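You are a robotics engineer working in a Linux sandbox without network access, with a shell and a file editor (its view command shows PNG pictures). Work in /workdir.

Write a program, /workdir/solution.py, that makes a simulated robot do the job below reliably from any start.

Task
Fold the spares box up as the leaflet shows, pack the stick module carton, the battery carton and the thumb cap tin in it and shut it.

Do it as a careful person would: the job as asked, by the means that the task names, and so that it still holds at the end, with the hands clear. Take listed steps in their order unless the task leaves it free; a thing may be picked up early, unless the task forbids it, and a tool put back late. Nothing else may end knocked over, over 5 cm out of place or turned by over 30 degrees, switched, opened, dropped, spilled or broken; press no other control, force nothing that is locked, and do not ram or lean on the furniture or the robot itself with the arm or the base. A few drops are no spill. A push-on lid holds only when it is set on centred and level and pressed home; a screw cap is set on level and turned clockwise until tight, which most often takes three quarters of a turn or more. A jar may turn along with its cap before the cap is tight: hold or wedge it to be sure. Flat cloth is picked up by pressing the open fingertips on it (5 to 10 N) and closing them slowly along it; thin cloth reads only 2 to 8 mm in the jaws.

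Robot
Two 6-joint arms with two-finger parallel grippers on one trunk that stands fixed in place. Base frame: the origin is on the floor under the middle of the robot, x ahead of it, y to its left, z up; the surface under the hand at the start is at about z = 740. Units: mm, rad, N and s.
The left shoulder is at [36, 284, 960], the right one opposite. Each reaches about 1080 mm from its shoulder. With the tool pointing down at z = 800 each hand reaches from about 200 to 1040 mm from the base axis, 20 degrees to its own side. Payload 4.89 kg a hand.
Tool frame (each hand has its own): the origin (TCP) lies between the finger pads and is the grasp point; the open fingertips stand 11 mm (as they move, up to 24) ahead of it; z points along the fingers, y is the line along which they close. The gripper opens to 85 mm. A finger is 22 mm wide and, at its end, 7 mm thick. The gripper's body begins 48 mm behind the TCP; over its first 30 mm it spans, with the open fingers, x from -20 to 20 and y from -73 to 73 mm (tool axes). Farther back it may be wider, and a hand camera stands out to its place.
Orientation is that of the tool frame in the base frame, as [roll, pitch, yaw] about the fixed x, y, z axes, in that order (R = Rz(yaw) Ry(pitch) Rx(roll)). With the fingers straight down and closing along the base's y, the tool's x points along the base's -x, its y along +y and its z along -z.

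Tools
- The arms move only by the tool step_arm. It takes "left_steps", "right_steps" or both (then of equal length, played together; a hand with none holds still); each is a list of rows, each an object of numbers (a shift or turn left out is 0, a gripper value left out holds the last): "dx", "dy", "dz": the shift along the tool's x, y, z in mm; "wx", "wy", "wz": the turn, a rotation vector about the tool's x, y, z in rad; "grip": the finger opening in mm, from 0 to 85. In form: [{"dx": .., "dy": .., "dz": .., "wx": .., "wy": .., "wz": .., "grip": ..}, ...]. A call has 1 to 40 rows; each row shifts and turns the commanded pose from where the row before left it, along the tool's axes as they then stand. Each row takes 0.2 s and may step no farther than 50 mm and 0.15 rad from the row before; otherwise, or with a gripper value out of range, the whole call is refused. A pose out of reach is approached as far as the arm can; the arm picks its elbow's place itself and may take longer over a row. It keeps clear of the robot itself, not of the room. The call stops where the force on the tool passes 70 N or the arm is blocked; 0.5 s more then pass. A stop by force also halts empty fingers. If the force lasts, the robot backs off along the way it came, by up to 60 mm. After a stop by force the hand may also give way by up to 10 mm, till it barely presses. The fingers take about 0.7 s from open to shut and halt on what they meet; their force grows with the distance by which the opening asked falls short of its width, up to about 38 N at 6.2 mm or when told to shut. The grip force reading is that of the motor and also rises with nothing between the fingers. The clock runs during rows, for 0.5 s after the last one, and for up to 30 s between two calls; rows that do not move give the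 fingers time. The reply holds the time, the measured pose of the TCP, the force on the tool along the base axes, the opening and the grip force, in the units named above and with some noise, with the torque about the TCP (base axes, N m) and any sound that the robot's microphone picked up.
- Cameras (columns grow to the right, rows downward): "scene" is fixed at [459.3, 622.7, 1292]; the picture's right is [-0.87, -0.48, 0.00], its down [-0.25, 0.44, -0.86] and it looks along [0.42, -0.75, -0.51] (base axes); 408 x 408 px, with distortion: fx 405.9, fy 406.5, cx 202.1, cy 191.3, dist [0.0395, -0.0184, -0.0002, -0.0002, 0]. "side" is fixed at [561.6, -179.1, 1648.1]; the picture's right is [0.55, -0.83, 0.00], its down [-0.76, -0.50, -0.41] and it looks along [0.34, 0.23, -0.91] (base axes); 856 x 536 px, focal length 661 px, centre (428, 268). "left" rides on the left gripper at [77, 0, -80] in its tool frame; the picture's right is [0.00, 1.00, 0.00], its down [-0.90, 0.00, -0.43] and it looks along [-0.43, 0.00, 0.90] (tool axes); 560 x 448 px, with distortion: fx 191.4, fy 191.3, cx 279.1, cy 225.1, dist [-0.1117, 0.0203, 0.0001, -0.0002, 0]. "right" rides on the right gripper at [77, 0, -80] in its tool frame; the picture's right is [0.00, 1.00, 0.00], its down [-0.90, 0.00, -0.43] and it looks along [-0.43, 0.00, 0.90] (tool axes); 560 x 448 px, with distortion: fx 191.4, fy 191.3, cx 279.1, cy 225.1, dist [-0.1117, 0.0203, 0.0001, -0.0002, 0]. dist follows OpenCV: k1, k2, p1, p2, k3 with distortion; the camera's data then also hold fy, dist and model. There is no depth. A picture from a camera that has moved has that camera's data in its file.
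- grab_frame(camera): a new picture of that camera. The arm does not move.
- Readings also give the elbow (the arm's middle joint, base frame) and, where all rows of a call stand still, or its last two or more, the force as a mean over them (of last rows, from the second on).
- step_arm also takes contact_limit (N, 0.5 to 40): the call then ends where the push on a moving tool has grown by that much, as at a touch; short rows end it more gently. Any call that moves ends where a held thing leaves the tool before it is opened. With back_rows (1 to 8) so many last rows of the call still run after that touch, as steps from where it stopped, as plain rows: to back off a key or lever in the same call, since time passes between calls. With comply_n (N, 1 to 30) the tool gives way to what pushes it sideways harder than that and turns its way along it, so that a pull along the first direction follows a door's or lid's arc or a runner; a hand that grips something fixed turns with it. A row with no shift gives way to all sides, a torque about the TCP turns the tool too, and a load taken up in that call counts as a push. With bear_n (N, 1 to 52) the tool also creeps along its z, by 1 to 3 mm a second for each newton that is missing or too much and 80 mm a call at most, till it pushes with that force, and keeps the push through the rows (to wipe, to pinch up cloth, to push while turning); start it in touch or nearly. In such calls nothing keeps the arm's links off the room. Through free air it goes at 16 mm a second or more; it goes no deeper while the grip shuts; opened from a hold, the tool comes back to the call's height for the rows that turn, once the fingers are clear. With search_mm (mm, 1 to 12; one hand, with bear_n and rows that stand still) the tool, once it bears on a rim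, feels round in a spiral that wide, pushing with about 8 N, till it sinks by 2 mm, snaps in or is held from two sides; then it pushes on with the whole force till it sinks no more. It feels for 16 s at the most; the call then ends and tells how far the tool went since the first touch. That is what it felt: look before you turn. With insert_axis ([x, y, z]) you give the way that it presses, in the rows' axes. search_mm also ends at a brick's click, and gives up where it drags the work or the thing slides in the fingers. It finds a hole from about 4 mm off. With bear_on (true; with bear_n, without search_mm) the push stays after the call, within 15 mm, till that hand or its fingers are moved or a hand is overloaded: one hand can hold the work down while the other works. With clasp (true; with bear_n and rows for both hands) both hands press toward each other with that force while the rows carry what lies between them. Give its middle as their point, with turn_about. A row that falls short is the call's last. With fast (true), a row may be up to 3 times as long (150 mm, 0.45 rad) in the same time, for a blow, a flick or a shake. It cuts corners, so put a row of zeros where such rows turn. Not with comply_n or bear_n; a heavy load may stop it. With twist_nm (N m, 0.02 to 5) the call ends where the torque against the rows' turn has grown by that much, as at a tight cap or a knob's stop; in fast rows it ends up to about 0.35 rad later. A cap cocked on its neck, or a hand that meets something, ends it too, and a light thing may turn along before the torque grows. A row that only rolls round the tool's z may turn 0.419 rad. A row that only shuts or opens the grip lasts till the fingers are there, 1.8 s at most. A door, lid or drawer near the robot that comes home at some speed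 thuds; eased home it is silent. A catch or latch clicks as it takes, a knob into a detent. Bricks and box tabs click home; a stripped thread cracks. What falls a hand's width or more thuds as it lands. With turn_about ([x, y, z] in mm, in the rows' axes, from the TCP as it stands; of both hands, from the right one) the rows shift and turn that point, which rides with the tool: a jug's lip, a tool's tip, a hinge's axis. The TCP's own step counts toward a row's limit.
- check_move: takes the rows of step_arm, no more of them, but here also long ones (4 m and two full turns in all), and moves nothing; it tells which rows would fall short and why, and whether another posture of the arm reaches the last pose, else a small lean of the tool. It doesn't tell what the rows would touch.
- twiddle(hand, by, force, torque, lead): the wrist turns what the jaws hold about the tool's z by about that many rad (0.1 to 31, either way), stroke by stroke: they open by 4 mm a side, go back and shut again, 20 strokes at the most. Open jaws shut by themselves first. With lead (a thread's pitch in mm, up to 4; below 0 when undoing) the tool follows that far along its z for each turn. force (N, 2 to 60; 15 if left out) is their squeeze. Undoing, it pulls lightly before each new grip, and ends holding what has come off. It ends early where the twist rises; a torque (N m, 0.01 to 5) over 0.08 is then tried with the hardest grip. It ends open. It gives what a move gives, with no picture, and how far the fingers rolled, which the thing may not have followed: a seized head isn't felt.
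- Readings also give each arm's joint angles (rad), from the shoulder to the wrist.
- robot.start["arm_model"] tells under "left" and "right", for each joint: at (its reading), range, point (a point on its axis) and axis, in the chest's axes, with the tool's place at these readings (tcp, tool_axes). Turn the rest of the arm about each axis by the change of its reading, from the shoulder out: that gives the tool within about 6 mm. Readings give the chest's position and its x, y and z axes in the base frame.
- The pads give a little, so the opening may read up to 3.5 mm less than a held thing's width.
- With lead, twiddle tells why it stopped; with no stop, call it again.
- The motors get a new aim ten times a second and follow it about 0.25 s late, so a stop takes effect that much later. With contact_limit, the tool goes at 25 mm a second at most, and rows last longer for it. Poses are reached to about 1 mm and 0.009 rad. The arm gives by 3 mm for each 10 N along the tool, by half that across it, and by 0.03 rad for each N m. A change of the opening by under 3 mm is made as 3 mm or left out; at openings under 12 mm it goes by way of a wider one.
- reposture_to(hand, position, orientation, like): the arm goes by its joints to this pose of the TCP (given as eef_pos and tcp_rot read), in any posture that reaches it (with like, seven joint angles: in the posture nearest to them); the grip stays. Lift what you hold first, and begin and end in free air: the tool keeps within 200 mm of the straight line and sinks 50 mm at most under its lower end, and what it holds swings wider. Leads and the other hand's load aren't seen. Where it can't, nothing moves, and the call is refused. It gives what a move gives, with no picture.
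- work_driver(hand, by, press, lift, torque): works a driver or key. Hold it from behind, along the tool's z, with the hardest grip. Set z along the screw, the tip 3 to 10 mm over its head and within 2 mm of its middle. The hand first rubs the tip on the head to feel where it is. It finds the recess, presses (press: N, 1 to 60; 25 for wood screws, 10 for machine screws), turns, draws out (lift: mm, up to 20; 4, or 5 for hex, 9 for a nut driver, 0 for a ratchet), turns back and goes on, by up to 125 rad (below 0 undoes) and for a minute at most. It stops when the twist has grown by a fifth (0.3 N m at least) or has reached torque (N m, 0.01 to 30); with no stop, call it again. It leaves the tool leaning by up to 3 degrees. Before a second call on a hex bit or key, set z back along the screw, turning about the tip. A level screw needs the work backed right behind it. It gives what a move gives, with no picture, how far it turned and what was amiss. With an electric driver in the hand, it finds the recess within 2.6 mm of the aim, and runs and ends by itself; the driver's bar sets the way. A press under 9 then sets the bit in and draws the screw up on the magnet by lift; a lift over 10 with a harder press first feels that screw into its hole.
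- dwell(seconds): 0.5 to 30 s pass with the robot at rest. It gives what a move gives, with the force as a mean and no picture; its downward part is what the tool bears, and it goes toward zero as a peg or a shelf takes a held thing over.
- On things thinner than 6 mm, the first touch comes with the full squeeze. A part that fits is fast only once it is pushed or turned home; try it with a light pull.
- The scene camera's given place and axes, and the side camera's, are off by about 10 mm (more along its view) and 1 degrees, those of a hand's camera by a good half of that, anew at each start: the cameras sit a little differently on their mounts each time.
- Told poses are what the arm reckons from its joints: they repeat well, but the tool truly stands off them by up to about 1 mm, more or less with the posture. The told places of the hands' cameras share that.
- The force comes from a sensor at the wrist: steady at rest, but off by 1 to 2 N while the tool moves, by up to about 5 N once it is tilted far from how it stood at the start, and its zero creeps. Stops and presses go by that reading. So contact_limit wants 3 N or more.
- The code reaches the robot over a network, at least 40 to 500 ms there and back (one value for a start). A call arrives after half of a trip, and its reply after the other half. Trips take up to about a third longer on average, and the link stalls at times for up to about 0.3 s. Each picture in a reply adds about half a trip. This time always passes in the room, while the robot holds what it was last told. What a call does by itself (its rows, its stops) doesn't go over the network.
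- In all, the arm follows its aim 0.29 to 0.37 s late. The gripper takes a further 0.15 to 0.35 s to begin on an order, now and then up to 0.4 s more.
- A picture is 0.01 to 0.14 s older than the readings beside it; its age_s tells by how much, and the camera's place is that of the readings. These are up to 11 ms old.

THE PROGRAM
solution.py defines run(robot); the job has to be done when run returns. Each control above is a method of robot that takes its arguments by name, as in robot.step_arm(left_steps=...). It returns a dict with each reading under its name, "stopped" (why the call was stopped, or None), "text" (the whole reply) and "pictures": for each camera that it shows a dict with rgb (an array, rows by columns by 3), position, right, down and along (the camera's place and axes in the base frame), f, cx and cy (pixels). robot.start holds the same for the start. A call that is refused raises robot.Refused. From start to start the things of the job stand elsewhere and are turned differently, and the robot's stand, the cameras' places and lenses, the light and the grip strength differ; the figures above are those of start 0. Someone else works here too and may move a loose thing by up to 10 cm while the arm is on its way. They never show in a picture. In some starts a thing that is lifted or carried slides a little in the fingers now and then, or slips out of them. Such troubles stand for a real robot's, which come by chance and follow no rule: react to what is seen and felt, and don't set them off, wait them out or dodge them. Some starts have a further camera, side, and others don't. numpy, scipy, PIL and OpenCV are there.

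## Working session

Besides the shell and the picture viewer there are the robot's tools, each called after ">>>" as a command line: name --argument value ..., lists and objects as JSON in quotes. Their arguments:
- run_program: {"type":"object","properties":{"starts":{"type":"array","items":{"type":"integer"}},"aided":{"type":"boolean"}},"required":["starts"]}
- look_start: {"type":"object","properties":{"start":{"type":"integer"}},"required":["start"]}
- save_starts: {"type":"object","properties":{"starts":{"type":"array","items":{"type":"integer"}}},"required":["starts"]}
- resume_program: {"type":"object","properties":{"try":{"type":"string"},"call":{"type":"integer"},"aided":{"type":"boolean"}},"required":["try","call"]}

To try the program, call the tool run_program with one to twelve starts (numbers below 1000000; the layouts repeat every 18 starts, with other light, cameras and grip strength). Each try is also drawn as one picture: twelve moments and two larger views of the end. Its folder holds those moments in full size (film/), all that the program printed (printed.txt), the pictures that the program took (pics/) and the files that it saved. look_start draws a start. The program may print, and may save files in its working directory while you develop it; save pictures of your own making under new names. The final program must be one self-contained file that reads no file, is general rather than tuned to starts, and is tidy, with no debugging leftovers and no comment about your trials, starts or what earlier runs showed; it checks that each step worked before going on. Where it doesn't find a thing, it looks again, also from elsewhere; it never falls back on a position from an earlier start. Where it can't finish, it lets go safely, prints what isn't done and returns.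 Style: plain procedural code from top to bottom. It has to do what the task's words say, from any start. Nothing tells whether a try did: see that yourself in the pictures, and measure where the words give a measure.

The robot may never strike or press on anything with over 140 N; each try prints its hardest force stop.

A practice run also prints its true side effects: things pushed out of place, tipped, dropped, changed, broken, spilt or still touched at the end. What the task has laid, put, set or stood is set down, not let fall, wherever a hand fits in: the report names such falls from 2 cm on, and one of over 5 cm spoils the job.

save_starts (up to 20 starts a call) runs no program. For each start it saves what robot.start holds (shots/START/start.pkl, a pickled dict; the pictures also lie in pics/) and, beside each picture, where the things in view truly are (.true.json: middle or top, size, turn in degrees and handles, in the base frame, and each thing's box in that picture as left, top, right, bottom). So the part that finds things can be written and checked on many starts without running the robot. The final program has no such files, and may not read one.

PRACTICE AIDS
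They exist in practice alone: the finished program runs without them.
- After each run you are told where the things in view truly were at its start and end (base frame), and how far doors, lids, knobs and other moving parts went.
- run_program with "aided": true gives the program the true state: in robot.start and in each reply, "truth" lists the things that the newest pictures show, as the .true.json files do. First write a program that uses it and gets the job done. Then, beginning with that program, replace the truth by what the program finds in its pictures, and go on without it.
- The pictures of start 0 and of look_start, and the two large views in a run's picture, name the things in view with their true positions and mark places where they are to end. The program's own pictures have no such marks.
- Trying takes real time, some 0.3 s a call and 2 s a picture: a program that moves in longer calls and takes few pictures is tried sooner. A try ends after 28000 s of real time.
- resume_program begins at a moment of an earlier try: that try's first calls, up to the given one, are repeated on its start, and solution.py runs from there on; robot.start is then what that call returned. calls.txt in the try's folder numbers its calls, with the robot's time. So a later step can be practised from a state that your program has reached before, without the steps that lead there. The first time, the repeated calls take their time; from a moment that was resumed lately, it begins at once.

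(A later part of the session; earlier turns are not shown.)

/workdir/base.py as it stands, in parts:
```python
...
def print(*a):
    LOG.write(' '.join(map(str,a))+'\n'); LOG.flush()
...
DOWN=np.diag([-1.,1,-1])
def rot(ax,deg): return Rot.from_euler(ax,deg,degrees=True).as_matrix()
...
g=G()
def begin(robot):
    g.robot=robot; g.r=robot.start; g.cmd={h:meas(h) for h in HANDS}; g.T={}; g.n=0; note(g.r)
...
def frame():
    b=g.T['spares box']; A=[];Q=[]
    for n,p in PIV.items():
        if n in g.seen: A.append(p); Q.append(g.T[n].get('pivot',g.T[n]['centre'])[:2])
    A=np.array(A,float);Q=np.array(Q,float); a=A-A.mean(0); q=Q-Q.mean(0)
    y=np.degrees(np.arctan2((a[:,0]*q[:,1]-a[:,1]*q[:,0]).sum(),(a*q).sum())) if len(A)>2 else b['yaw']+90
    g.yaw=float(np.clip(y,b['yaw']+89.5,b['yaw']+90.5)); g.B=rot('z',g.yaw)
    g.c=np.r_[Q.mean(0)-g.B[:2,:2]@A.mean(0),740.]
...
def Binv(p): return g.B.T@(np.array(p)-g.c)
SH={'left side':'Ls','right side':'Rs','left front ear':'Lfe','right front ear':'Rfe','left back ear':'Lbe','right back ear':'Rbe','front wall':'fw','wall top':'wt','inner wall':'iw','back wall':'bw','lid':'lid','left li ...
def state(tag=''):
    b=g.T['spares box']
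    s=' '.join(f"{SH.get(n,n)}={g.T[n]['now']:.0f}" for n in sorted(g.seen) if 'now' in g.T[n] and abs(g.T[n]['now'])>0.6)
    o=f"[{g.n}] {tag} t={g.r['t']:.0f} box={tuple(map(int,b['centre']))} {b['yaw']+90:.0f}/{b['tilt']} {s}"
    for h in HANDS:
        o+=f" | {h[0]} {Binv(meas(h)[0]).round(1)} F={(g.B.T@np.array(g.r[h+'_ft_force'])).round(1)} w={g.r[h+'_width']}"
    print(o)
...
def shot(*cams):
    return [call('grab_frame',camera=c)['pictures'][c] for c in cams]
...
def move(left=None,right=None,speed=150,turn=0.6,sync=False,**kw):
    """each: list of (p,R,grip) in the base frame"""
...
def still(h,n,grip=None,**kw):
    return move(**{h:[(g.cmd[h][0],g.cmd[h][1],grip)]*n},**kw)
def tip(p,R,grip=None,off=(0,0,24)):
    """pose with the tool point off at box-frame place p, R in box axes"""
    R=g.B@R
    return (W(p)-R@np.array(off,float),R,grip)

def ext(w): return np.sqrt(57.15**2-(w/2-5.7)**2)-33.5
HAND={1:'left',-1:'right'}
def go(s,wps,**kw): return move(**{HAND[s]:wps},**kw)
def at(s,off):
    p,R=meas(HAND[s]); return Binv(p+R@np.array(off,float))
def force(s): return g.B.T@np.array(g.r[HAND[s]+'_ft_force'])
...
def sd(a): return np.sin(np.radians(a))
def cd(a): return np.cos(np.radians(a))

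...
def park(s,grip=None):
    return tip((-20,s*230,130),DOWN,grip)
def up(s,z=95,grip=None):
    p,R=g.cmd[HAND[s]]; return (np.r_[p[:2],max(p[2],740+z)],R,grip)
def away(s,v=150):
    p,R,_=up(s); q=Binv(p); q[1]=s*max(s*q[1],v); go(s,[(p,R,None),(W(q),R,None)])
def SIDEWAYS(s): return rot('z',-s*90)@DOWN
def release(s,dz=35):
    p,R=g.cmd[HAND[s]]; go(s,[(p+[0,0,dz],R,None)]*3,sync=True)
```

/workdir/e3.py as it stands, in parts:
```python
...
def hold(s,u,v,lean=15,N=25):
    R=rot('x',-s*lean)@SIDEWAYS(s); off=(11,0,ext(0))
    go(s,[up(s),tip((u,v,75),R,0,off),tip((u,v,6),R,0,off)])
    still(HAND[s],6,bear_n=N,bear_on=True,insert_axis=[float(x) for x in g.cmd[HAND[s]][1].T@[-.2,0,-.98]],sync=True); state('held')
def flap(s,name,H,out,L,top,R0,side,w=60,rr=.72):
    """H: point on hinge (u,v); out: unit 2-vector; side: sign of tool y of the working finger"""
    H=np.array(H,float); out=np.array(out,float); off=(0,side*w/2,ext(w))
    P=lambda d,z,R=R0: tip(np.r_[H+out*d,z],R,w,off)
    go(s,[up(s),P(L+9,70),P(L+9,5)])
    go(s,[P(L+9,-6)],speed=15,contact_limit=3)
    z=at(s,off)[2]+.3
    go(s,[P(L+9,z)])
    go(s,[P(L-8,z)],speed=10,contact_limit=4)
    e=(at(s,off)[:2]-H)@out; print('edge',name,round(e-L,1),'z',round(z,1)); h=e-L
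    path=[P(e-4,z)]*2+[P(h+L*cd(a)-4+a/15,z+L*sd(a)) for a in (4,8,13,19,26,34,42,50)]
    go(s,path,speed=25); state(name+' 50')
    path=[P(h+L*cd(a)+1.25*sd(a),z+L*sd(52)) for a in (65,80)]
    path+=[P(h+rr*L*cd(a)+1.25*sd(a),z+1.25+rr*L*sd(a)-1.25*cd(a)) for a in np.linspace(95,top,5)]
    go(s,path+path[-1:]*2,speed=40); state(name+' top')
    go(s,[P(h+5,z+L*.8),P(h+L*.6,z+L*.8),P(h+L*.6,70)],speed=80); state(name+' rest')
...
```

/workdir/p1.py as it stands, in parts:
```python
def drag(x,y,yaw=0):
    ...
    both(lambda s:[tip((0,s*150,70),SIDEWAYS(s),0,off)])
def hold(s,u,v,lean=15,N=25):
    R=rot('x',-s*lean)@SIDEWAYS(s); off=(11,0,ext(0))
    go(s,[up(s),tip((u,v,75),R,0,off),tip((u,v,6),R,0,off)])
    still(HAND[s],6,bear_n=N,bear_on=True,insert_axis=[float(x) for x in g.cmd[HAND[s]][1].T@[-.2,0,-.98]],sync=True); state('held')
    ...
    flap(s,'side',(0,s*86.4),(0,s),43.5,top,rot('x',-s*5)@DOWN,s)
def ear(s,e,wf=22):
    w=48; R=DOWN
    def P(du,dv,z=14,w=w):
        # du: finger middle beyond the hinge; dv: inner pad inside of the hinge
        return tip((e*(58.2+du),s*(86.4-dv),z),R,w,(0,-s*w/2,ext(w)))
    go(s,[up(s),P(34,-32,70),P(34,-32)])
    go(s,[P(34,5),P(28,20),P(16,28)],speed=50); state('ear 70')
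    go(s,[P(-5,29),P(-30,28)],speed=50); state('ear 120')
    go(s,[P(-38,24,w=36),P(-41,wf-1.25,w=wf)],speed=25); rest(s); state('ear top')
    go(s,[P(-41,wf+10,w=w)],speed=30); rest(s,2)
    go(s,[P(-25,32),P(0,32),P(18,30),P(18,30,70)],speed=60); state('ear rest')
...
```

>>> resume_program --try "011_start0" --call 10 --aided true

```text
start 0: the program ran to its end; ended at 150 s after 67 calls; force stops 0; side effects: spares box is still touched; picture: runs/012_start0/film.png
truly, at the start (base frame, mm): spares box middle [751.0, 23.0, 741.0], turned -108.0 degrees; stick module carton middle [963.0, 133.0, 750.0], turned -105.0 degrees; spares box inside top [753.0, 22.0, 743.0], turned -108.0 degrees; battery carton middle [943.0, 207.0, 749.0], turned -95.0 degrees; thumb cap tin middle [1022.0, -175.0, 750.0], turned -63.0 degrees; spares box right side middle [718.0, -81.0, 741.0], turned to 0.0 degrees (shut 90.0, open 0.0); spares box inner wall middle [624.0, 63.0, 741.0], turned to -0.0 degrees (shut 90.0, open 0.0); spares box right front ear middle [637.0, -55.0, 741.0], turned to -0.0 degrees (shut 90.0, open 0.0); spares box left front ear middle [702.0, 151.0, 741.0], turned to -0.0 degrees (shut 90.0, open 0.0); spares box wall top middle [648.0, 55.0, 741.0], turned to -0.0 degrees (shut 90.0, open 0.0); spares box right back ear middle [797.0, -105.0, 741.0], turned to 0.0 degrees (shut 90.0, open 0.0); spares box front wall middle [672.0, 48.0, 741.0], turned to -0.0 degrees (shut 90.0, open 0.0); spares box right lid wing middle [878.0, -120.0, 741.0], turned to 0.0 degrees (shut 90.0, open 0.0); spares box left side middle [784.0, 126.0, 741.0], turned to 0.0 degrees (shut 90.0, open 0.0); spares box back wall middle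 [830.0, -2.0, 741.0], turned to -0.0 degrees (shut 90.0, open 0.0); spares box lid middle [905.0, -26.0, 741.0], turned to -0.0 degrees (shut 90.0, open 0.0)
truly, at the end (base frame, mm): spares box middle [664.0, 8.0, 741.0], turned -92.0 degrees; stick module carton middle [963.0, 133.0, 750.0], turned -105.0 degrees; spares box inside top [666.0, 8.0, 743.0], turned -92.0 degrees; battery carton middle [943.0, 207.0, 749.0], turned -95.0 degrees; thumb cap tin middle [1022.0, -175.0, 750.0], turned -63.0 degrees; spares box left side middle [667.0, 116.0, 742.0], turned to 1.3 degrees (shut 90.0, open 0.0); spares box right side middle [661.0, -100.0, 742.0], turned to 0.2 degrees (shut 90.0, open 0.0); spares box left front ear middle [582.0, 119.0, 742.0], turned to 0.1 degrees (shut 90.0, open 0.0); spares box left back ear middle [750.0, 114.0, 742.0], turned to 0.4 degrees (shut 90.0, open 0.0); spares box right front ear middle [575.0, -97.0, 742.0], turned to 0.3 degrees (shut 90.0, open 0.0); spares box right back ear middle [743.0, -102.0, 742.0], turned to 0.4 degrees (shut 90.0, open 0.0); spares box front wall middle [581.0, 11.0, 742.0], turned to -0.0 degrees (shut 90.0, open 0.0); spares box back wall middle [747.0, 6.0, 741.0], turned to 0.1 degrees (shut 90.0, open 0.0); spares box wall top middle [556.0, 12.0, 742.0], turned to -0.0 degrees (shut 90.0, open 0.0); spares box inner wall middle [531.0, 12.0, 742.0], turned to -0.0 degrees (shut 90.0, open 0.0); spares box left lid wing middle [831.0, 101.0, 742.0], turned to 0.0 degrees (shut 90.0, open 0.0)
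truly, parts that move: spares box right side turns from 90 (shut) to 0 (open) degrees: 0 at the start, -0.1 to 0.2 on the way, 0.2 at the end; spares box inner wall turns from 90 (shut) to 0 (open) degrees: -0 at the start, -0 to -0 on the way, -0 at the end; spares box right front ear turns from 90 (shut) to 0 (open) degrees: -0 at the start, -0 to 0.4 on the way, 0.3 at the end; spares box left front ear turns from 90 (shut) to 0 (open) degrees: -0 at the start, -0 to 0.2 on the way, 0.1 at the end; spares box wall top turns from 90 (shut) to 0 (open) degrees: -0 at the start, -0 to -0 on the way, -0 at the end; spares box right back ear turns from 90 (shut) to 0 (open) degrees: 0 at the start, 0 to 0.4 on the way, 0.4 at the end; spares box front wall turns from 90 (shut) to 0 (open) degrees: -0 at the start, -0 to -0 on the way, -0 at the end; spares box right lid wing turns from 90 (shut) to 0 (open) degrees: 0 at the start, 0 to 0 on the way, 0 at the end
```

```bash
cd /workdir && ./L
```

```text
[3] held t=28 box=(663, 10, 741) -1/0  | l [ -0.5 149.6  93.8] F=[-0.1 -0.1 -0.1] w=0.0 | r [ -1.3 -58.2  27.8] F=[-1.6 -1.7 26.9] w=0.0
tilt 5
w60 dz0.3 push4 sp25 | z 0.7 f -0.09999999999999999 -0.29999999999999993 edge -0.5 z 0.3 [ 0.7  1.4 -0.4] | pushed -1.7 z 0.3 [-0.4  8.5 -0.1] w 61.1 | ang 12.1 [-0.3  8.6 -1.6] -2.4 z 9.0 | rest 1.3
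tilt 5
w60 dz0.3 push2 sp25 | z 0.8 f 0.49999999999999994 -0.29999999999999993 edge -0.9 z 0.5 [ 0.6  1.8 -0.8] | pushed -1.3 z 0.5 [-1.3  4.7 -1. ] w 60.9 | ang 11.3 [-1.4  4.9 -2.1] -2.4 z 8.8 | rest 0.7
tilt 5
w60 dz-0.7 push4 sp25 | z -0.1 f 0.0 0.7999999999999999 edge -1.0 z 0.2 [0.9 1.6 2.1] | pushed -1.6 z 0.0 [-0.7  9.   2.6] w 61.5 | ang 11.0 [ 0.9 10.8 -1.1] -2.8 z 7.9 | rest 0.6
tilt 3.5
w60 dz-0.3 push3 sp25 | z 0.2 f 0.29999999999999993 -0.09999999999999999 edge -1.0 z 0.2 [ 0.3  1.8 -0.4] | pushed -1.5 z -0.0 [-0.9  7.4  0.7] w 61.1 | ang 12.4 [-1.5  7.6 -1.6] -2.8 z 8.7 | rest 1.4
tilt 2.5
w85 dz-0.3 push3 sp25 | z -0.1 f 1.4999999999999998 1.6999999999999997 edge -1.0 z 0.2 [0.3 1.2 0.1] | pushed -1.4 z 0.0 [-1.1  8.7  1.3] w 85.7 | ang 12.5 [-1.   8.1 -1.8] -2.3 z 8.4 | rest 1.3
tilt 5
w85 dz0.3 push4 sp20 | z 1.1 f -0.49999999999999994 -0.39999999999999997 edge -1.3 z 0.7 [ 0.5  0.8 -0.6] | pushed -1.7 z 0.6 [ 1.1  9.5 -0.6] w 85.3 | ang 11.9 [-0.7 10.8 -1.4] -2.8 z 8.5 | rest 1.3
tilt 5
w85 dz0.3 push6 sp20 | z 0.9 f -0.09999999999999999 -0.19999999999999998 edge -1.3 z 0.8 [ 0.4  0.8 -0.1] | pushed -2.2 z 0.3 [-0.1 15.1  0. ] w 85.7 | ang 12.4 [ 0.4 13.6 -0.3] -3.9 z 9.5 | rest 1.4
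tilt 2.5
w85 dz0.3 push6 sp20 | z 0.6 f 0.0 0.19999999999999998 edge -1.9 z 0.7 [ 0.2  1.4 -0.4] | pushed -2.5 z 0.1 [-1.4 15.5  0. ] w 85.7 | ang 13.7 [-0.7 15.9 -0.3] -4.5 z 9.9 | rest 1.3
tilt 5
w85 dz1 push4 sp20 | z 1.7 f -0.09999999999999999 -0.09999999999999999 edge -2.5 z 1.9 [0.5 1.1 0.2] | pushed -2.8 z 1.4 [-0.  10.5  0.6] w 85.3 | ang 11.8 [-0.5 10.9 -1.2] -4.0 z 9.4 | rest 1.3
[67] end t=149 box=(664, 8, 741) -2/0 Ls=1 | l [ 0.3 97.6 38.4] F=[-0.4 -0.1 -0.3] w=85.3 | r [ -0.7 -59.9  27.7] F=[ 0.6 -5.8 25.9] w=0.0
```

```bash
cd /workdir && python3 - <<'EOF'
s=open('/workdir/p1.py').read()
s=s[:s.index('def flap(')]
s+='''
def flap(s,name,H,out,L,top,R0,side,w=60,rr=.72,dz=-.4,push=4.5,angs=(3,6,9,12,16,20,25,30,36,43,50),fade=0):
    H=np.array(H,float); out=np.array(out,float); off=(0,side*w/2,ext(w))
    P=lambda d,z,R=R0: tip(np.r_[H+out*d,z],R,w,off)
    go(s,[up(s),P(L+9,70),P(L+9,5)]+[P(L+9,5)]*2,sync=True)
    go(s,[P(L+9,-6)],speed=15,contact_limit=3)
    z=at(s,off)[2]+dz
    go(s,[P(L+9,z)])
    go(s,[P(L-8,z)],speed=10,contact_limit=4)
    e=(at(s,off)[:2]-H)@out; print('edge',name,round(e-L,1),'z',round(z,1)); h=e-L; z=max(z,0)
    path=[P(e-push,z)]*2+[P(h+L*cd(a)-push+a*fade+min(0,0),z+L*sd(a)) for a in angs]
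    go(s,path,speed=25); state(name+' 50')
    path=[P(h+L*cd(a)+1.25*sd(a),z+L*sd(50)) for a in (65,80)]
    path+=[P(h+rr*L*cd(a)+1.25*sd(a),z+1.25+rr*L*sd(a)-1.25*cd(a)) for a in np.linspace(95,top,5)]
    go(s,path+path[-1:]*2,speed=40); state(name+' top')
    go(s,[P(h+5,z+L*.7),P(h+L*.6,z+L*.7),P(h+L*.6,70)],speed=80); state(name+' rest')
def run(robot):
    begin(robot); shot('side'); frame()
    hold(-1,0,-62); frame()
    flap(1,'side',(0,86.4),(0,1),43.5,140,rot('x',-5)@DOWN,1,dz=.3,push=4,angs=(4,8,13,19,26,34,42,50),fade=1/15)
    away(1); release(-1); hold(-1,165,-62); frame()
    flap(1,'wing',(172,81.7),(0,1),34.3,160,rot('x',-3.5)@DOWN,1,fade=1/30)
    away(1); release(-1); away(-1); shot('side'); hold(1,0,50); frame()
    flap(-1,'side',(0,-86.4),(0,-1),43.5,140,rot('x',3.5)@DOWN,-1,fade=1/30)
    away(-1); release(1); hold(1,165,50); frame()
    flap(-1,'wing',(172,-81.7),(0,-1),34.3,160,rot('x',3.5)@DOWN,-1,fade=1/30)
    away(-1); release(1); away(1); shot('side'); hold(-1,135,-40); frame()
    flap(1,'tuck',(217.3,40),(1,0),34.7,160,rot('y',3.5)@SIDEWAYS(1),-1,fade=1/30)
    away(1); release(-1); away(-1)
    shot('side','scene'); state('end')
'''
open('/workdir/e3.py','w').write(s)
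EOF
cat base.py e3.py > solution.py; python3 -c "
exec(open('base.py').read().replace(\"open('log.txt','w')\",'__import__(\"sys\").stdout'))
print(SIDEWAYS(1).round(2)); print((rot('y',3.5)@SIDEWAYS(1)).round(2))"
```

```text
[[-0.  1.  0.]
 [ 1.  0.  0.]
 [ 0.  0. -1.]]
[[-0.    1.   -0.06]
 [ 1.    0.    0.  ]
 [ 0.   -0.06 -1.  ]]
```

```bash
cd /workdir && sed -i "s/@SIDEWAYS(1),-1,fade/@SIDEWAYS(1),1,fade/" e3.py && cat base.py e3.py > solution.py
```

```text
(no output)
```

>>> resume_program --try "011_start0" --call 10 --aided true

```text
start 0: the program ran to its end; ended at 175 s after 63 calls; force stops 0; side effects: none; picture: runs/013_start0/film.png
truly, at the start (base frame, mm): spares box middle [751.0, 23.0, 741.0], turned -108.0 degrees; stick module carton middle [963.0, 133.0, 750.0], turned -105.0 degrees; spares box inside top [753.0, 22.0, 743.0], turned -108.0 degrees; battery carton middle [943.0, 207.0, 749.0], turned -95.0 degrees; thumb cap tin middle [1022.0, -175.0, 750.0], turned -63.0 degrees; spares box right side middle [718.0, -81.0, 741.0], turned to 0.0 degrees (shut 90.0, open 0.0); spares box inner wall middle [624.0, 63.0, 741.0], turned to -0.0 degrees (shut 90.0, open 0.0); spares box right front ear middle [637.0, -55.0, 741.0], turned to -0.0 degrees (shut 90.0, open 0.0); spares box left front ear middle [702.0, 151.0, 741.0], turned to -0.0 degrees (shut 90.0, open 0.0); spares box wall top middle [648.0, 55.0, 741.0], turned to -0.0 degrees (shut 90.0, open 0.0); spares box right back ear middle [797.0, -105.0, 741.0], turned to 0.0 degrees (shut 90.0, open 0.0); spares box front wall middle [672.0, 48.0, 741.0], turned to -0.0 degrees (shut 90.0, open 0.0); spares box right lid wing middle [878.0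, -120.0, 741.0], turned to 0.0 degrees (shut 90.0, open 0.0); spares box left side middle [784.0, 126.0, 741.0], turned to 0.0 degrees (shut 90.0, open 0.0); spares box back wall middle [830.0, -2.0, 741.0], turned to -0.0 degrees (shut 90.0, open 0.0); spares box lid middle [905.0, -26.0, 741.0], turned to -0.0 degrees (shut 90.0, open 0.0)
truly, at the end (base frame, mm): spares box middle [661.0, 8.0, 742.0], turned -91.0 degrees; stick module carton middle [963.0, 133.0, 750.0], turned -105.0 degrees; spares box inside top [663.0, 8.0, 743.0], turned -91.0 degrees; battery carton middle [943.0, 207.0, 749.0], turned -95.0 degrees; thumb cap tin middle [1022.0, -175.0, 750.0], turned -63.0 degrees; spares box right lid wing middle [824.0, -91.0, 745.0], turned to 13.7 degrees (shut 90.0, open 0.0); spares box right back ear middle [743.0, -101.0, 742.0], turned to 0.3 degrees (shut 90.0, open 0.0); spares box left lid wing middle [826.0, 104.0, 742.0], turned to 0.6 degrees (shut 90.0, open 0.0); spares box left back ear middle [745.0, 115.0, 742.0], turned to 0.5 degrees (shut 90.0, open 0.0); spares box right side middle [660.0, -100.0, 742.0], turned to 0.1 degrees (shut 90.0, open 0.0); spares box lid flap middle [896.0, 6.0, 742.0], turned to 0.1 degrees (shut 90.0, open 0.0); spares box lid middle [822.0, 7.0, 741.0], turned to 0.1 degrees (shut 90.0, open 0.0); spares box back wall middle [744.0, 7.0, 742.0], turned to -0.2 degrees (shut 90.0, open 0.0); blue video plug middle [917.0, 369.0, 746.0], turned -90.0 degrees; spares box left side middle [662.0, 116.0, 742.0], turned to 0.1 degrees (shut 90.0, open 0.0); spares box right front ear middle [575.0, -99.0, 742.0], turned to 0.3 degrees (shut 90.0, open 0.0)
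truly, parts that move: spares box right side turns from 90 (shut) to 0 (open) degrees: 0 at the start, 0 to 0.1 on the way, 0.1 at the end; spares box inner wall turns from 90 (shut) to 0 (open) degrees: -0 at the start, -0 to -0 on the way, -0 at the end; spares box right front ear turns from 90 (shut) to 0 (open) degrees: -0 at the start, -0 to 0.4 on the way, 0.3 at the end; spares box left front ear turns from 90 (shut) to 0 (open) degrees: -0 at the start, -0 to 0.2 on the way, 0.2 at the end; spares box wall top turns from 90 (shut) to 0 (open) degrees: -0 at the start, -0 to -0 on the way, -0 at the end; spares box right back ear turns from 90 (shut) to 0 (open) degrees: 0 at the start, 0 to 0.3 on the way, 0.3 at the end; spares box front wall turns from 90 (shut) to 0 (open) degrees: -0 at the start, -0 to -0 on the way, 0 at the end; spares box right lid wing turns from 90 (shut) to 0 (open) degrees: 0 at the start, 0 to 13.7 on the way, 13.7 at the end
```

```bash
cd /workdir && ./L
```

```text
[3] held t=28 box=(663, 10, 741) -1/0  | l [ -0.5 149.6  93.8] F=[-0.1 -0.1 -0.1] w=0.0 | r [ -1.3 -58.2  27.8] F=[-1.6 -1.7 26.9] w=0.0
edge side -0.8 z 0.7
[8] side 50 t=42 box=(663, 10, 741) -1/0  | l [-0.4 83.9 54.8] F=[-0.2  0.1 -0.4] w=60.1 | r [ -1.2 -58.2  27.8] F=[-1.5 -1.3 26.4] w=0.0
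[9] side top t=45 box=(663, 10, 741) -1/0  | l [-0.9 34.4 43.2] F=[-0.2 -0.1 -0.3] w=60.1 | r [ -1.2 -58.2  27.8] F=[-1.3 -1.4 26.5] w=0.0
[10] side rest t=47 box=(663, 10, 741) -1/0  | l [-0.4 82.8 90.1] F=[-0.5 -0.2 -0.6] w=60.1 | r [ -1.2 -58.2  27.8] F=[-1.3 -1.4 26. ] w=0.0
[14] held t=56 box=(663, 10, 742) -1/0  | l [  0.8 149.6  94.3] F=[-0.3 -0.1 -0.4] w=60.1 | r [163.9 -57.4  27.8] F=[-1.8 -0.5 26.7] w=0.0
edge wing 4.6 z -0.3
[19] wing 50 t=69 box=(663, 10, 742) -1/0 Lw=1 | l [172.3  77.2  45.2] F=[-0.   0.2 -0.4] w=60.1 | r [164.  -57.4  27.8] F=[-2.  -0.6 26.3] w=0.0
[20] wing top t=72 box=(663, 10, 742) -1/0 Lw=1 | l [171.9  34.9  29.6] F=[-0.2 -0.   0.1] w=60.1 | r [164.  -57.4  27.8] F=[-2.  -0.5 26.6] w=0.0
[21] wing rest t=74 box=(663, 10, 742) -1/0 Lw=1 | l [172.2  79.2  88.9] F=[-0.2 -0.2 -0.7] w=60.1 | r [164.  -57.4  27.8] F=[-1.3 -0.2 26.2] w=0.0
[27] held t=88 box=(663, 10, 741) -1/0  | l [-1.5 46.6 27.3] F=[-1.7  0.6 26.7] w=0.0 | r [ 161.4 -150.    95.4] F=[-0.9  0.2  0.4] w=0.0
edge side 5.5 z 0.3
[32] side 50 t=102 box=(663, 10, 741) -1/0  | l [-1.3 47.  27.3] F=[-1.5  0.5 27. ] w=0.0 | r [  1.  -88.3  52.7] F=[-0.8 -1.   0. ] w=60.1
   ! hand gap 3.0
[33] side top t=105 box=(663, 10, 741) -1/0  | l [-1.3 47.5 27.4] F=[-2.1  3.4 26.3] w=0.0 | r [  1.  -41.5  43.6] F=[-0.5 -8.3  4.7] w=60.5
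   ! hand gap 3.0
[34] side rest t=108 box=(663, 10, 741) -1/0  | l [-1.3 47.  27.3] F=[-1.3  0.7 26.1] w=0.0 | r [  0.4 -88.7  88.8] F=[-0.2 -0.3 -0.2] w=60.1
[38] held t=116 box=(663, 10, 742) -1/0 Lw=1 | l [164.3  45.7  27. ] F=[-0.3  2.1 25.6] w=0.0 | r [  -0.1 -149.5   93.2] F=[-0.8  0.1 -0.3] w=60.1
edge wing 1.4 z 0.2
[43] wing 50 t=128 box=(663, 10, 742) -1/0 Lw=1 Rw=14 | l [164.3  45.9  27. ] F=[-0.5  2.3 25.6] w=0.0 | r [172.4 -73.1  46.4] F=[-0.6 -0.6  0.3] w=60.1
   ! hand gap -2.7
[44] wing top t=132 box=(663, 10, 742) -1/0 Lw=1 Rw=14 | l [164.2  46.1  27.1] F=[-1.6  2.3 25. ] w=0.0 | r [172.5 -31.5  31.1] F=[ 0.1 -0.3 -2.3] w=60.1
   ! hand gap -2.7
[45] wing rest t=135 box=(663, 10, 742) -1/0 Lw=1 Rw=14 | l [164.3  46.   27. ] F=[-0.2  1.3 24.8] w=0.0 | r [172.5 -74.8  91. ] F=[-0.6  0.1  0.1] w=60.1
[51] held t=147 box=(663, 10, 742) -1/0 Lw=1 Rw=14 | l [161.2 150.1  95.9] F=[-0.6 -0.3 -0.6] w=0.0 | r [135.2 -35.6  27.8] F=[-1.6 -1.  25.4] w=0.0
   > left hand out of reach, approached as far as the arm can: row 6 (row 6: joint 3 at its end (1 is at the shoulder); short by 10.0 mm and 0.017 rad)
edge tuck 0.6 z -0.4
[56] tuck 50 t=163 box=(661, 8, 742) -1/0 Lw=1 Rw=14 | l [207.5  40.8  45.1] F=[-0.2 -0.   0.1] w=60.5 | r [134.3 -35.5  27.7] F=[-1.2 -0.7 25.2] w=0.0
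[57] tuck top t=167 box=(661, 8, 742) -1/0 Rw=14 | l [164.7  40.1  29.5] F=[-0.1  0.2  0.2] w=60.5 | r [134.3 -35.5  27.7] F=[-1.7 -1.  25.7] w=0.0
[58] tuck rest t=169 box=(661, 8, 742) -1/0 Rw=14 | l [208.6  40.6  88.2] F=[-0.1 -0.  -0.4] w=60.5 | r [134.3 -35.5  27.7] F=[-1.1 -0.6 25. ] w=0.0
[63] end t=174 box=(661, 8, 742) -1/0 Rw=14 | l [208.6 150.1  92.7] F=[-0.3 -0.4 -0.3] w=60.5 | r [ 132.8 -150.6   95.1] F=[-0.6 -0.5  0.3] w=0.0
```

```bash
cd /workdir && python3 - <<'EOF'
s=open('/workdir/p1.py').read()
s=s[:s.index('def flap(')]
s+='''
def trial(s,name,H,out,L,R0,side,w,z,push,nst,step,amax=12):
    H=np.array(H,float); out=np.array(out,float); off=(0,side*w/2,ext(w))
    P=lambda d,z,R=R0: tip(np.r_[H+out*d,z],R,w,off)
    go(s,[P(L+7,12),P(L+7,z)]+[P(L+7,z)]*2)
    go(s,[P(L-8,z)],speed=10,contact_limit=4)
    e=(at(s,off)[:2]-H)@out; h=e-L; z2=at(s,off)[2]; f2=force(s).round(1)
    go(s,[P(e-push,z)]*(1+nst)+[P(h+L*cd(a)-push,z+L*sd(a)) for a in np.arange(step,amax+.1,step)],speed=100); a=g.T[name]['now']; f4=force(s).round(1); p4=at(s,off)
    go(s,[P(e-push,z+1.5),P(L+7,z+2.5)],speed=40)
    print(f'w{w} z{z} push{push} still{nst} step{step} | edge {h:.1f} z {z2:.1f} {f2} | ang {a} {f4} {(p4[:2]-H)@out-L:.1f} z {p4[2]:.1f} | rest',g.T[name]['now'])
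def run(robot):
    begin(robot); shot('side'); frame()
    hold(-1,0,-62,N=35); frame()
    go(1,[tip((0,110,60),DOWN,60)]*3,sync=True)
    for w,t,z,push,nst,step in ((60,5,.8,4,1,4),(60,5,.8,4,1,2),(60,5,.8,4,5,4),(60,5,.8,4,5,6),(60,5,.8,4,0,6),(60,5,.8,6,1,4),(85,5,.8,4,1,4),(85,5,.8,4,0,6),(85,2.5,.6,4,1,4),(60,5,.8,4,1,4)):
        trial(1,'left side',(0,86.4),(0,1),43.5,rot('x',-t)@DOWN,1,w,z,push,nst,step)
    shot('side'); state('end')
'''
open('/workdir/e3.py','w').write(s)
EOF
cat base.py e3.py > solution.py
```

```text
(no output)
```

>>> resume_program --try "011_start0" --call 10 --aided true

```text
start 0: the program ran to its end; ended at 105 s after 45 calls; force stops 0; side effects: spares box is still touched; picture: runs/014_start0/film.png
truly, at the start (base frame, mm): spares box middle [751.0, 23.0, 741.0], turned -108.0 degrees; stick module carton middle [963.0, 133.0, 750.0], turned -105.0 degrees; spares box inside top [753.0, 22.0, 743.0], turned -108.0 degrees; battery carton middle [943.0, 207.0, 749.0], turned -95.0 degrees; thumb cap tin middle [1022.0, -175.0, 750.0], turned -63.0 degrees; spares box right side middle [718.0, -81.0, 741.0], turned to 0.0 degrees (shut 90.0, open 0.0); spares box inner wall middle [624.0, 63.0, 741.0], turned to -0.0 degrees (shut 90.0, open 0.0); spares box right front ear middle [637.0, -55.0, 741.0], turned to -0.0 degrees (shut 90.0, open 0.0); spares box left front ear middle [702.0, 151.0, 741.0], turned to -0.0 degrees (shut 90.0, open 0.0); spares box wall top middle [648.0, 55.0, 741.0], turned to -0.0 degrees (shut 90.0, open 0.0); spares box right back ear middle [797.0, -105.0, 741.0], turned to 0.0 degrees (shut 90.0, open 0.0); spares box front wall middle [672.0, 48.0,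 741.0], turned to -0.0 degrees (shut 90.0, open 0.0); spares box right lid wing middle [878.0, -120.0, 741.0], turned to 0.0 degrees (shut 90.0, open 0.0); spares box left side middle [784.0, 126.0, 741.0], turned to 0.0 degrees (shut 90.0, open 0.0); spares box back wall middle [830.0, -2.0, 741.0], turned to -0.0 degrees (shut 90.0, open 0.0); spares box lid middle [905.0, -26.0, 741.0], turned to -0.0 degrees (shut 90.0, open 0.0)
truly, at the end (base frame, mm): spares box middle [663.0, 10.0, 741.0], turned -91.0 degrees; stick module carton middle [963.0, 133.0, 750.0], turned -105.0 degrees; spares box inside top [664.0, 10.0, 743.0], turned -91.0 degrees; battery carton middle [943.0, 207.0, 749.0], turned -95.0 degrees; thumb cap tin middle [1022.0, -175.0, 750.0], turned -63.0 degrees; spares box left side middle [665.0, 118.0, 742.0], turned to 1.1 degrees (shut 90.0, open 0.0); spares box right side middle [661.0, -98.0, 742.0], turned to 0.2 degrees (shut 90.0, open 0.0); spares box left back ear middle [747.0, 116.0, 742.0], turned to 0.5 degrees (shut 90.0, open 0.0); spares box left front ear middle [580.0, 120.0, 742.0], turned to 0.1 degrees (shut 90.0, open 0.0); spares box right front ear middle [575.0, -96.0, 742.0], turned to 0.4 degrees (shut 90.0, open 0.0); spares box right back ear middle [743.0, -99.0, 742.0], turned to 0.4 degrees (shut 90.0, open 0.0); spares box front wall middle [580.0, 12.0, 742.0], turned to 0.0 degrees (shut 90.0, open 0.0); spares box back wall middle [746.0, 9.0, 741.0], turned to 0.1 degrees (shut 90.0, open 0.0); spares box wall top middle [555.0, 12.0, 742.0], turned to -0.0 degrees (shut 90.0, open 0.0); spares box inner wall middle [530.0, 13.0, 742.0], turned to -0.0 degrees (shut 90.0, open 0.0); spares box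 left lid wing middle [829.0, 105.0, 742.0], turned to 0.0 degrees (shut 90.0, open 0.0)
truly, parts that move: spares box right side turns from 90 (shut) to 0 (open) degrees: 0 at the start, 0 to 0.2 on the way, 0.2 at the end; spares box inner wall turns from 90 (shut) to 0 (open) degrees: -0 at the start, -0 to -0 on the way, -0 at the end; spares box right front ear turns from 90 (shut) to 0 (open) degrees: -0 at the start, -0 to 0.4 on the way, 0.4 at the end; spares box left front ear turns from 90 (shut) to 0 (open) degrees: -0 at the start, -0 to 0.2 on the way, 0.1 at the end; spares box wall top turns from 90 (shut) to 0 (open) degrees: -0 at the start, -0 to -0 on the way, -0 at the end; spares box right back ear turns from 90 (shut) to 0 (open) degrees: 0 at the start, 0 to 0.4 on the way, 0.4 at the end; spares box front wall turns from 90 (shut) to 0 (open) degrees: -0 at the start, -0 to -0 on the way, 0 at the end; spares box right lid wing turns from 90 (shut) to 0 (open) degrees: 0 at the start, 0 to 0 on the way, 0 at the end
```

```bash
cd /workdir && ./L
```

```text
[3] held t=28 box=(663, 10, 741) -1/0  | l [ -0.5 149.5  94. ] F=[ 0.  -0.2  0. ] w=0.0 | r [ -1.6 -58.3  27.7] F=[-1.2 -3.2 35. ] w=0.0
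w60 z0.8 push4 still1 step4 | edge -0.8 z 0.9 [ 0.9  1.5 -0.9] | ang 12.3 [ 0.4  8.9 -1.6] -2.7 z 9.6 | rest 1.2
w60 z0.8 push4 still1 step2 | edge -0.6 z 0.1 [1.5 1.3 1.3] | ang 11.5 [ 1.1  8.  -1.7] -2.2 z 7.8 | rest 1.2
w60 z0.8 push4 still5 step4 | edge -0.6 z 0.2 [1.6 1.1 1.3] | ang 11.1 [ 1.7  8.7 -1.8] -2.2 z 7.4 | rest 1.4
w60 z0.8 push4 still5 step6 | edge -0.6 z 0.4 [1.7 1.  1.4] | ang 11.3 [ 1.9  9.8 -1.8] -2.5 z 7.4 | rest 1.3
w60 z0.8 push4 still0 step6 | edge -0.9 z 0.2 [1.4 1.2 1.4] | ang 11.3 [ 0.8  9.1 -1.7] -2.6 z 7.6 | rest 1.3
w60 z0.8 push6 still1 step4 | edge 1.2 z 0.3 [-0.8 -1.   1.9] | ang 10.6 [ 0.4  7.1 -2.4] -1.9 z 6.9 | rest 1.3
w85 z0.8 push4 still1 step4 | edge 3.7 z 0.2 [-1.1 -0.8  1.5] | ang 0.0 [-0.2 -0.1 -0.4] -1.2 z 8.3 | rest 0.0
w85 z0.8 push4 still0 step6 | edge 1.1 z 0.5 [-1.  -0.6  1.5] | ang 8.8 [ 0.3  4.5 -2.1] -1.5 z 7.0 | rest 1.2
w85 z0.6 push4 still1 step4 | edge 4.9 z 0.3 [-0.3 -0.9  1.8] | ang 1.1 [-0.   0.2 -0.2] 0.0 z 7.5 | rest 1.1
w60 z0.8 push4 still1 step4 | edge 6.5 z 0.2 [-0.1 -1.1  1.2] | ang 1.1 [ 0.  -0.1 -0.8] 1.3 z 8.4 | rest 1.1
[45] end t=105 box=(663, 10, 741) -1/0 Ls=1 | l [  0.7 108.5  22.5] F=[-0.4 -0.4 -0.5] w=60.1 | r [ -1.4 -58.2  27.7] F=[-0.8 -2.9 34.5] w=0.0
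```

```bash
cd /workdir
python3 - <<'EOF'
s=open('/workdir/base.py').read()
s=s.replace("'right lid wing':'Rw'}","'right lid wing':'Rw','lid flap':'tk'}")
open('/workdir/base.py','w').write(s)
s=open('/workdir/p1.py').read()
a=s[:s.index('def hold(')]
e=s[s.index('def ear('):s.index('def run(')]
s=a+'''
def hold(s,u,v,lean=15,N=35):
    R=rot('x',-s*lean)@SIDEWAYS(s); off=(11,0,ext(0))
    go(s,[up(s),tip((u,v,75),R,0,off),tip((u,v,6),R,0,off)])
    still(HAND[s],6,bear_n=N,bear_on=True,insert_axis=[float(x) for x in g.cmd[HAND[s]][1].T@[-.2,0,-.98]],sync=True); state('held')
def press(s,d,F,f0,first,most):
    """push along d (box axes) till the static force is F"""
    d=np.array(d,float); step=first; gone=0
    for k in range(8):
        p,R=g.cmd[HAND[s]]; go(s,[(p+g.B@d*step,R,None)]*2,speed=20); gone+=step
        f=-(force(s)-f0)@d
        if f>.8*F or gone>=most: break
        step=min((F-f)/2.4,4)
    return f
def lean(out,deg):
    """turn that moves the wrist toward out"""
    return Rot.from_rotvec(np.radians(deg)*np.array([-out[1],out[0],0.])).as_matrix()
def flap(s,name,H,out,L,top,R0,side,w2=30,t2=15):
    H=np.array(H,float); out=np.array(out,float); o3=np.r_[out,0]
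    def P(d,z,upon=0): return tip(np.r_[H+out*d,z],lean(out,t)@R0,w,(0,side*w/2,ext(w)-upon))
    w,t=85,3; off=(0,side*w/2,ext(w))
    go(s,[up(s,80),P(L+6,50),P(L+6,3)]+[P(L+6,3)]*2,sync=True); f0=force(s)
    f=press(s,(0,0,-1),3,f0,4,10); z=at(s,off)[2]
    go(s,[P(L+5,z)])
    f2=press(s,-o3,13,f0,8,20)
    e=(at(s,off)[:2]-H)@out; c=(Binv(g.cmd[HAND[s]][0]+g.cmd[HAND[s]][1]@off)[:2]-H)@out
    h=e+1.6-L; p=e-c; print('edge',name,'h',round(h,1),'z',round(z,1),'f',f.round(1),f2.round(1),'p',p.round(1))
    r=L-1.6-p; z=z-.4
    go(s,[P(h+r*cd(a),z+r*sd(a)) for a in (3,6,10,14,18,23,28,33,39,45,45)],speed=25); state(name+' 45')
    go(s,[P(h+(L+4)*cd(45),z+(L+4)*sd(45)),P(h+L+6,z+25)],speed=60)
    w,t=w2,t2; U=9
    go(s,[P(h+L+10,z+16,U),P(h+L+10,z+16,U),P(h+L+8,z+12,U)],speed=60); state(name+' sprung')
    E=lambda a,r,p=0: (h+r*cd(a)+1.25*sd(a)-p,z+1.25+r*sd(a)-1.25*cd(a))
    path=[P(*E(a,L,p),U) for a,p in ((16,1),(24,2.5),(32,3),(40,3),(50,2),(62,1),(75,0),(90,0))]
    path+=[P(*E(a,L-U)) for a in np.linspace(90+t,top,5)]
    go(s,path+path[-1:]*2,speed=40); state(name+' top')
    go(s,[P(*E(a,L-U)) for a in (top-20,top-45,top-70)]+[P(h+18,z+L-5),P(h+18,z+L+25)],speed=80); state(name+' rest')
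def side(s,top=140): flap(s,'side',(0,s*86.4),(0,s),43.5,top,DOWN,s)
def wing(s,top=160): flap(s,'wing',(172,s*81.7),(0,s),34.3,top,DOWN,s)
def tuck(s=1,top=165): flap(s,'tuck',(217.3,s*30),(1,0),34.7,top,SIDEWAYS(s),s,60,3)
'''+e+'''
def run(robot):
    begin(robot); frame()
    drag(630,10); shot('side'); frame(); state('placed')
    for s in (1,-1):
        hold(-s,5,-s*62); frame(); side(s); away(s); release(-s); away(-s); shot('side')
    for s in (1,-1):
        hold(-s,5,-s*55); frame()
        for e in (-1,1): ear(s,e)
        away(s); release(-s); away(-s); shot('side'); state()
    for s in (1,-1):
        hold(-s,165,-s*55); frame(); wing(s); away(s); release(-s); away(-s); shot('side')
    hold(-1,135,-50); frame(); tuck(); away(1); release(-1); away(-1)
    move(left=[park(1)],right=[park(-1)])
    shot('scene','left','right','side'); state('end')
'''
open('/workdir/p1.py','w').write(s)
EOF
cat base.py p1.py > solution.py
```

```text
(no output)
```

>>> run_program --starts '[0]' --aided true

```text
start 0: the program ran to its end; ended at 316 s after 142 calls; force stops 0; side effects: none; picture: runs/015_start0/film.png
truly, at the start (base frame, mm): spares box middle [751.0, 23.0, 741.0], turned -108.0 degrees; stick module carton middle [963.0, 133.0, 750.0], turned -105.0 degrees; spares box inside top [753.0, 22.0, 743.0], turned -108.0 degrees; battery carton middle [943.0, 207.0, 749.0], turned -95.0 degrees; thumb cap tin middle [1022.0, -175.0, 750.0], turned -63.0 degrees; spares box right side middle [718.0, -81.0, 741.0], turned to 0.0 degrees (shut 90.0, open 0.0); spares box inner wall middle [624.0, 63.0, 741.0], turned to -0.0 degrees (shut 90.0, open 0.0); spares box right front ear middle [637.0, -55.0, 741.0], turned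 to -0.0 degrees (shut 90.0, open 0.0); spares box left front ear middle [702.0, 151.0, 741.0], turned to -0.0 degrees (shut 90.0, open 0.0); spares box wall top middle [648.0, 55.0, 741.0], turned to -0.0 degrees (shut 90.0, open 0.0); spares box right back ear middle [797.0, -105.0, 741.0], turned to 0.0 degrees (shut 90.0, open 0.0); spares box front wall middle [672.0, 48.0, 741.0], turned to -0.0 degrees (shut 90.0, open 0.0); spares box right lid wing middle [878.0, -120.0, 741.0], turned to 0.0 degrees (shut 90.0, open 0.0); spares box left side middle [784.0, 126.0, 741.0], turned to 0.0 degrees (shut 90.0, open 0.0); spares box back wall middle [830.0, -2.0, 741.0], turned to -0.0 degrees (shut 90.0, open 0.0); spares box lid middle [905.0, -26.0, 741.0], turned to -0.0 degrees (shut 90.0, open 0.0)
truly, at the end (base frame, mm): spares box middle [622.0, 9.0, 742.0], turned -90.0 degrees; stick module carton middle [963.0, 133.0, 750.0], turned -105.0 degrees; spares box inside top [624.0, 9.0, 743.0], turned -90.0 degrees; battery carton middle [943.0, 207.0, 749.0], turned -95.0 degrees; thumb cap tin middle [1022.0, -175.0, 750.0], turned -63.0 degrees; spares box right side middle [622.0, -85.0, 762.0], turned to 70.7 degrees (shut 90.0, open 0.0); spares box left side middle [622.0, 102.0, 762.0], turned to 70.5 degrees (shut 90.0, open 0.0); spares box right front ear middle [563.0, -59.0, 771.0], turned to 88.1 degrees (shut 90.0, open 0.0); spares box left front ear middle [563.0, 77.0, 771.0], turned to 87.6 degrees (shut 90.0, open 0.0); spares box left back ear middle [681.0, 79.0, 770.0], turned to 88.3 degrees (shut 90.0, open 0.0); spares box right back ear middle [682.0, -62.0, 770.0], turned to 87.1 degrees (shut 90.0, open 0.0); spares box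 left lid wing middle [786.0, 93.0, 757.0], turned to 80.9 degrees (shut 90.0, open 0.0); spares box right lid wing middle [786.0, -76.0, 757.0], turned to 81.0 degrees (shut 90.0, open 0.0); spares box front wall middle [539.0, 9.0, 741.0], turned to -0.1 degrees (shut 90.0, open 0.0); spares box wall top middle [514.0, 9.0, 741.0], turned to -0.0 degrees (shut 90.0, open 0.0); spares box back wall middle [705.0, 9.0, 742.0], turned to -0.3 degrees (shut 90.0, open 0.0)
truly, parts that move: spares box right side turns from 90 (shut) to 0 (open) degrees: 0 at the start, -0.1 to 135.2 on the way, 70.7 at the end; spares box inner wall turns from 90 (shut) to 0 (open) degrees: -0 at the start, -0 to -0 on the way, -0 at the end; spares box right front ear turns from 90 (shut) to 0 (open) degrees: -0 at the start, -1.6 to 158.9 on the way, 88.1 at the end; spares box left front ear turns from 90 (shut) to 0 (open) degrees: -0 at the start, -1.1 to 158.8 on the way, 87.6 at the end; spares box wall top turns from 90 (shut) to 0 (open) degrees: -0 at the start, -0 to -0 on the way, -0 at the end; spares box right back ear turns from 90 (shut) to 0 (open) degrees: 0 at the start, -1.6 to 156.8 on the way, 87.1 at the end; spares box front wall turns from 90 (shut) to 0 (open) degrees: -0 at the start, -0.1 to 0.1 on the way, -0.1 at the end; spares box right lid wing turns from 90 (shut) to 0 (open) degrees: 0 at the start, 0 to 154.7 on the way, 81 at the end
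```

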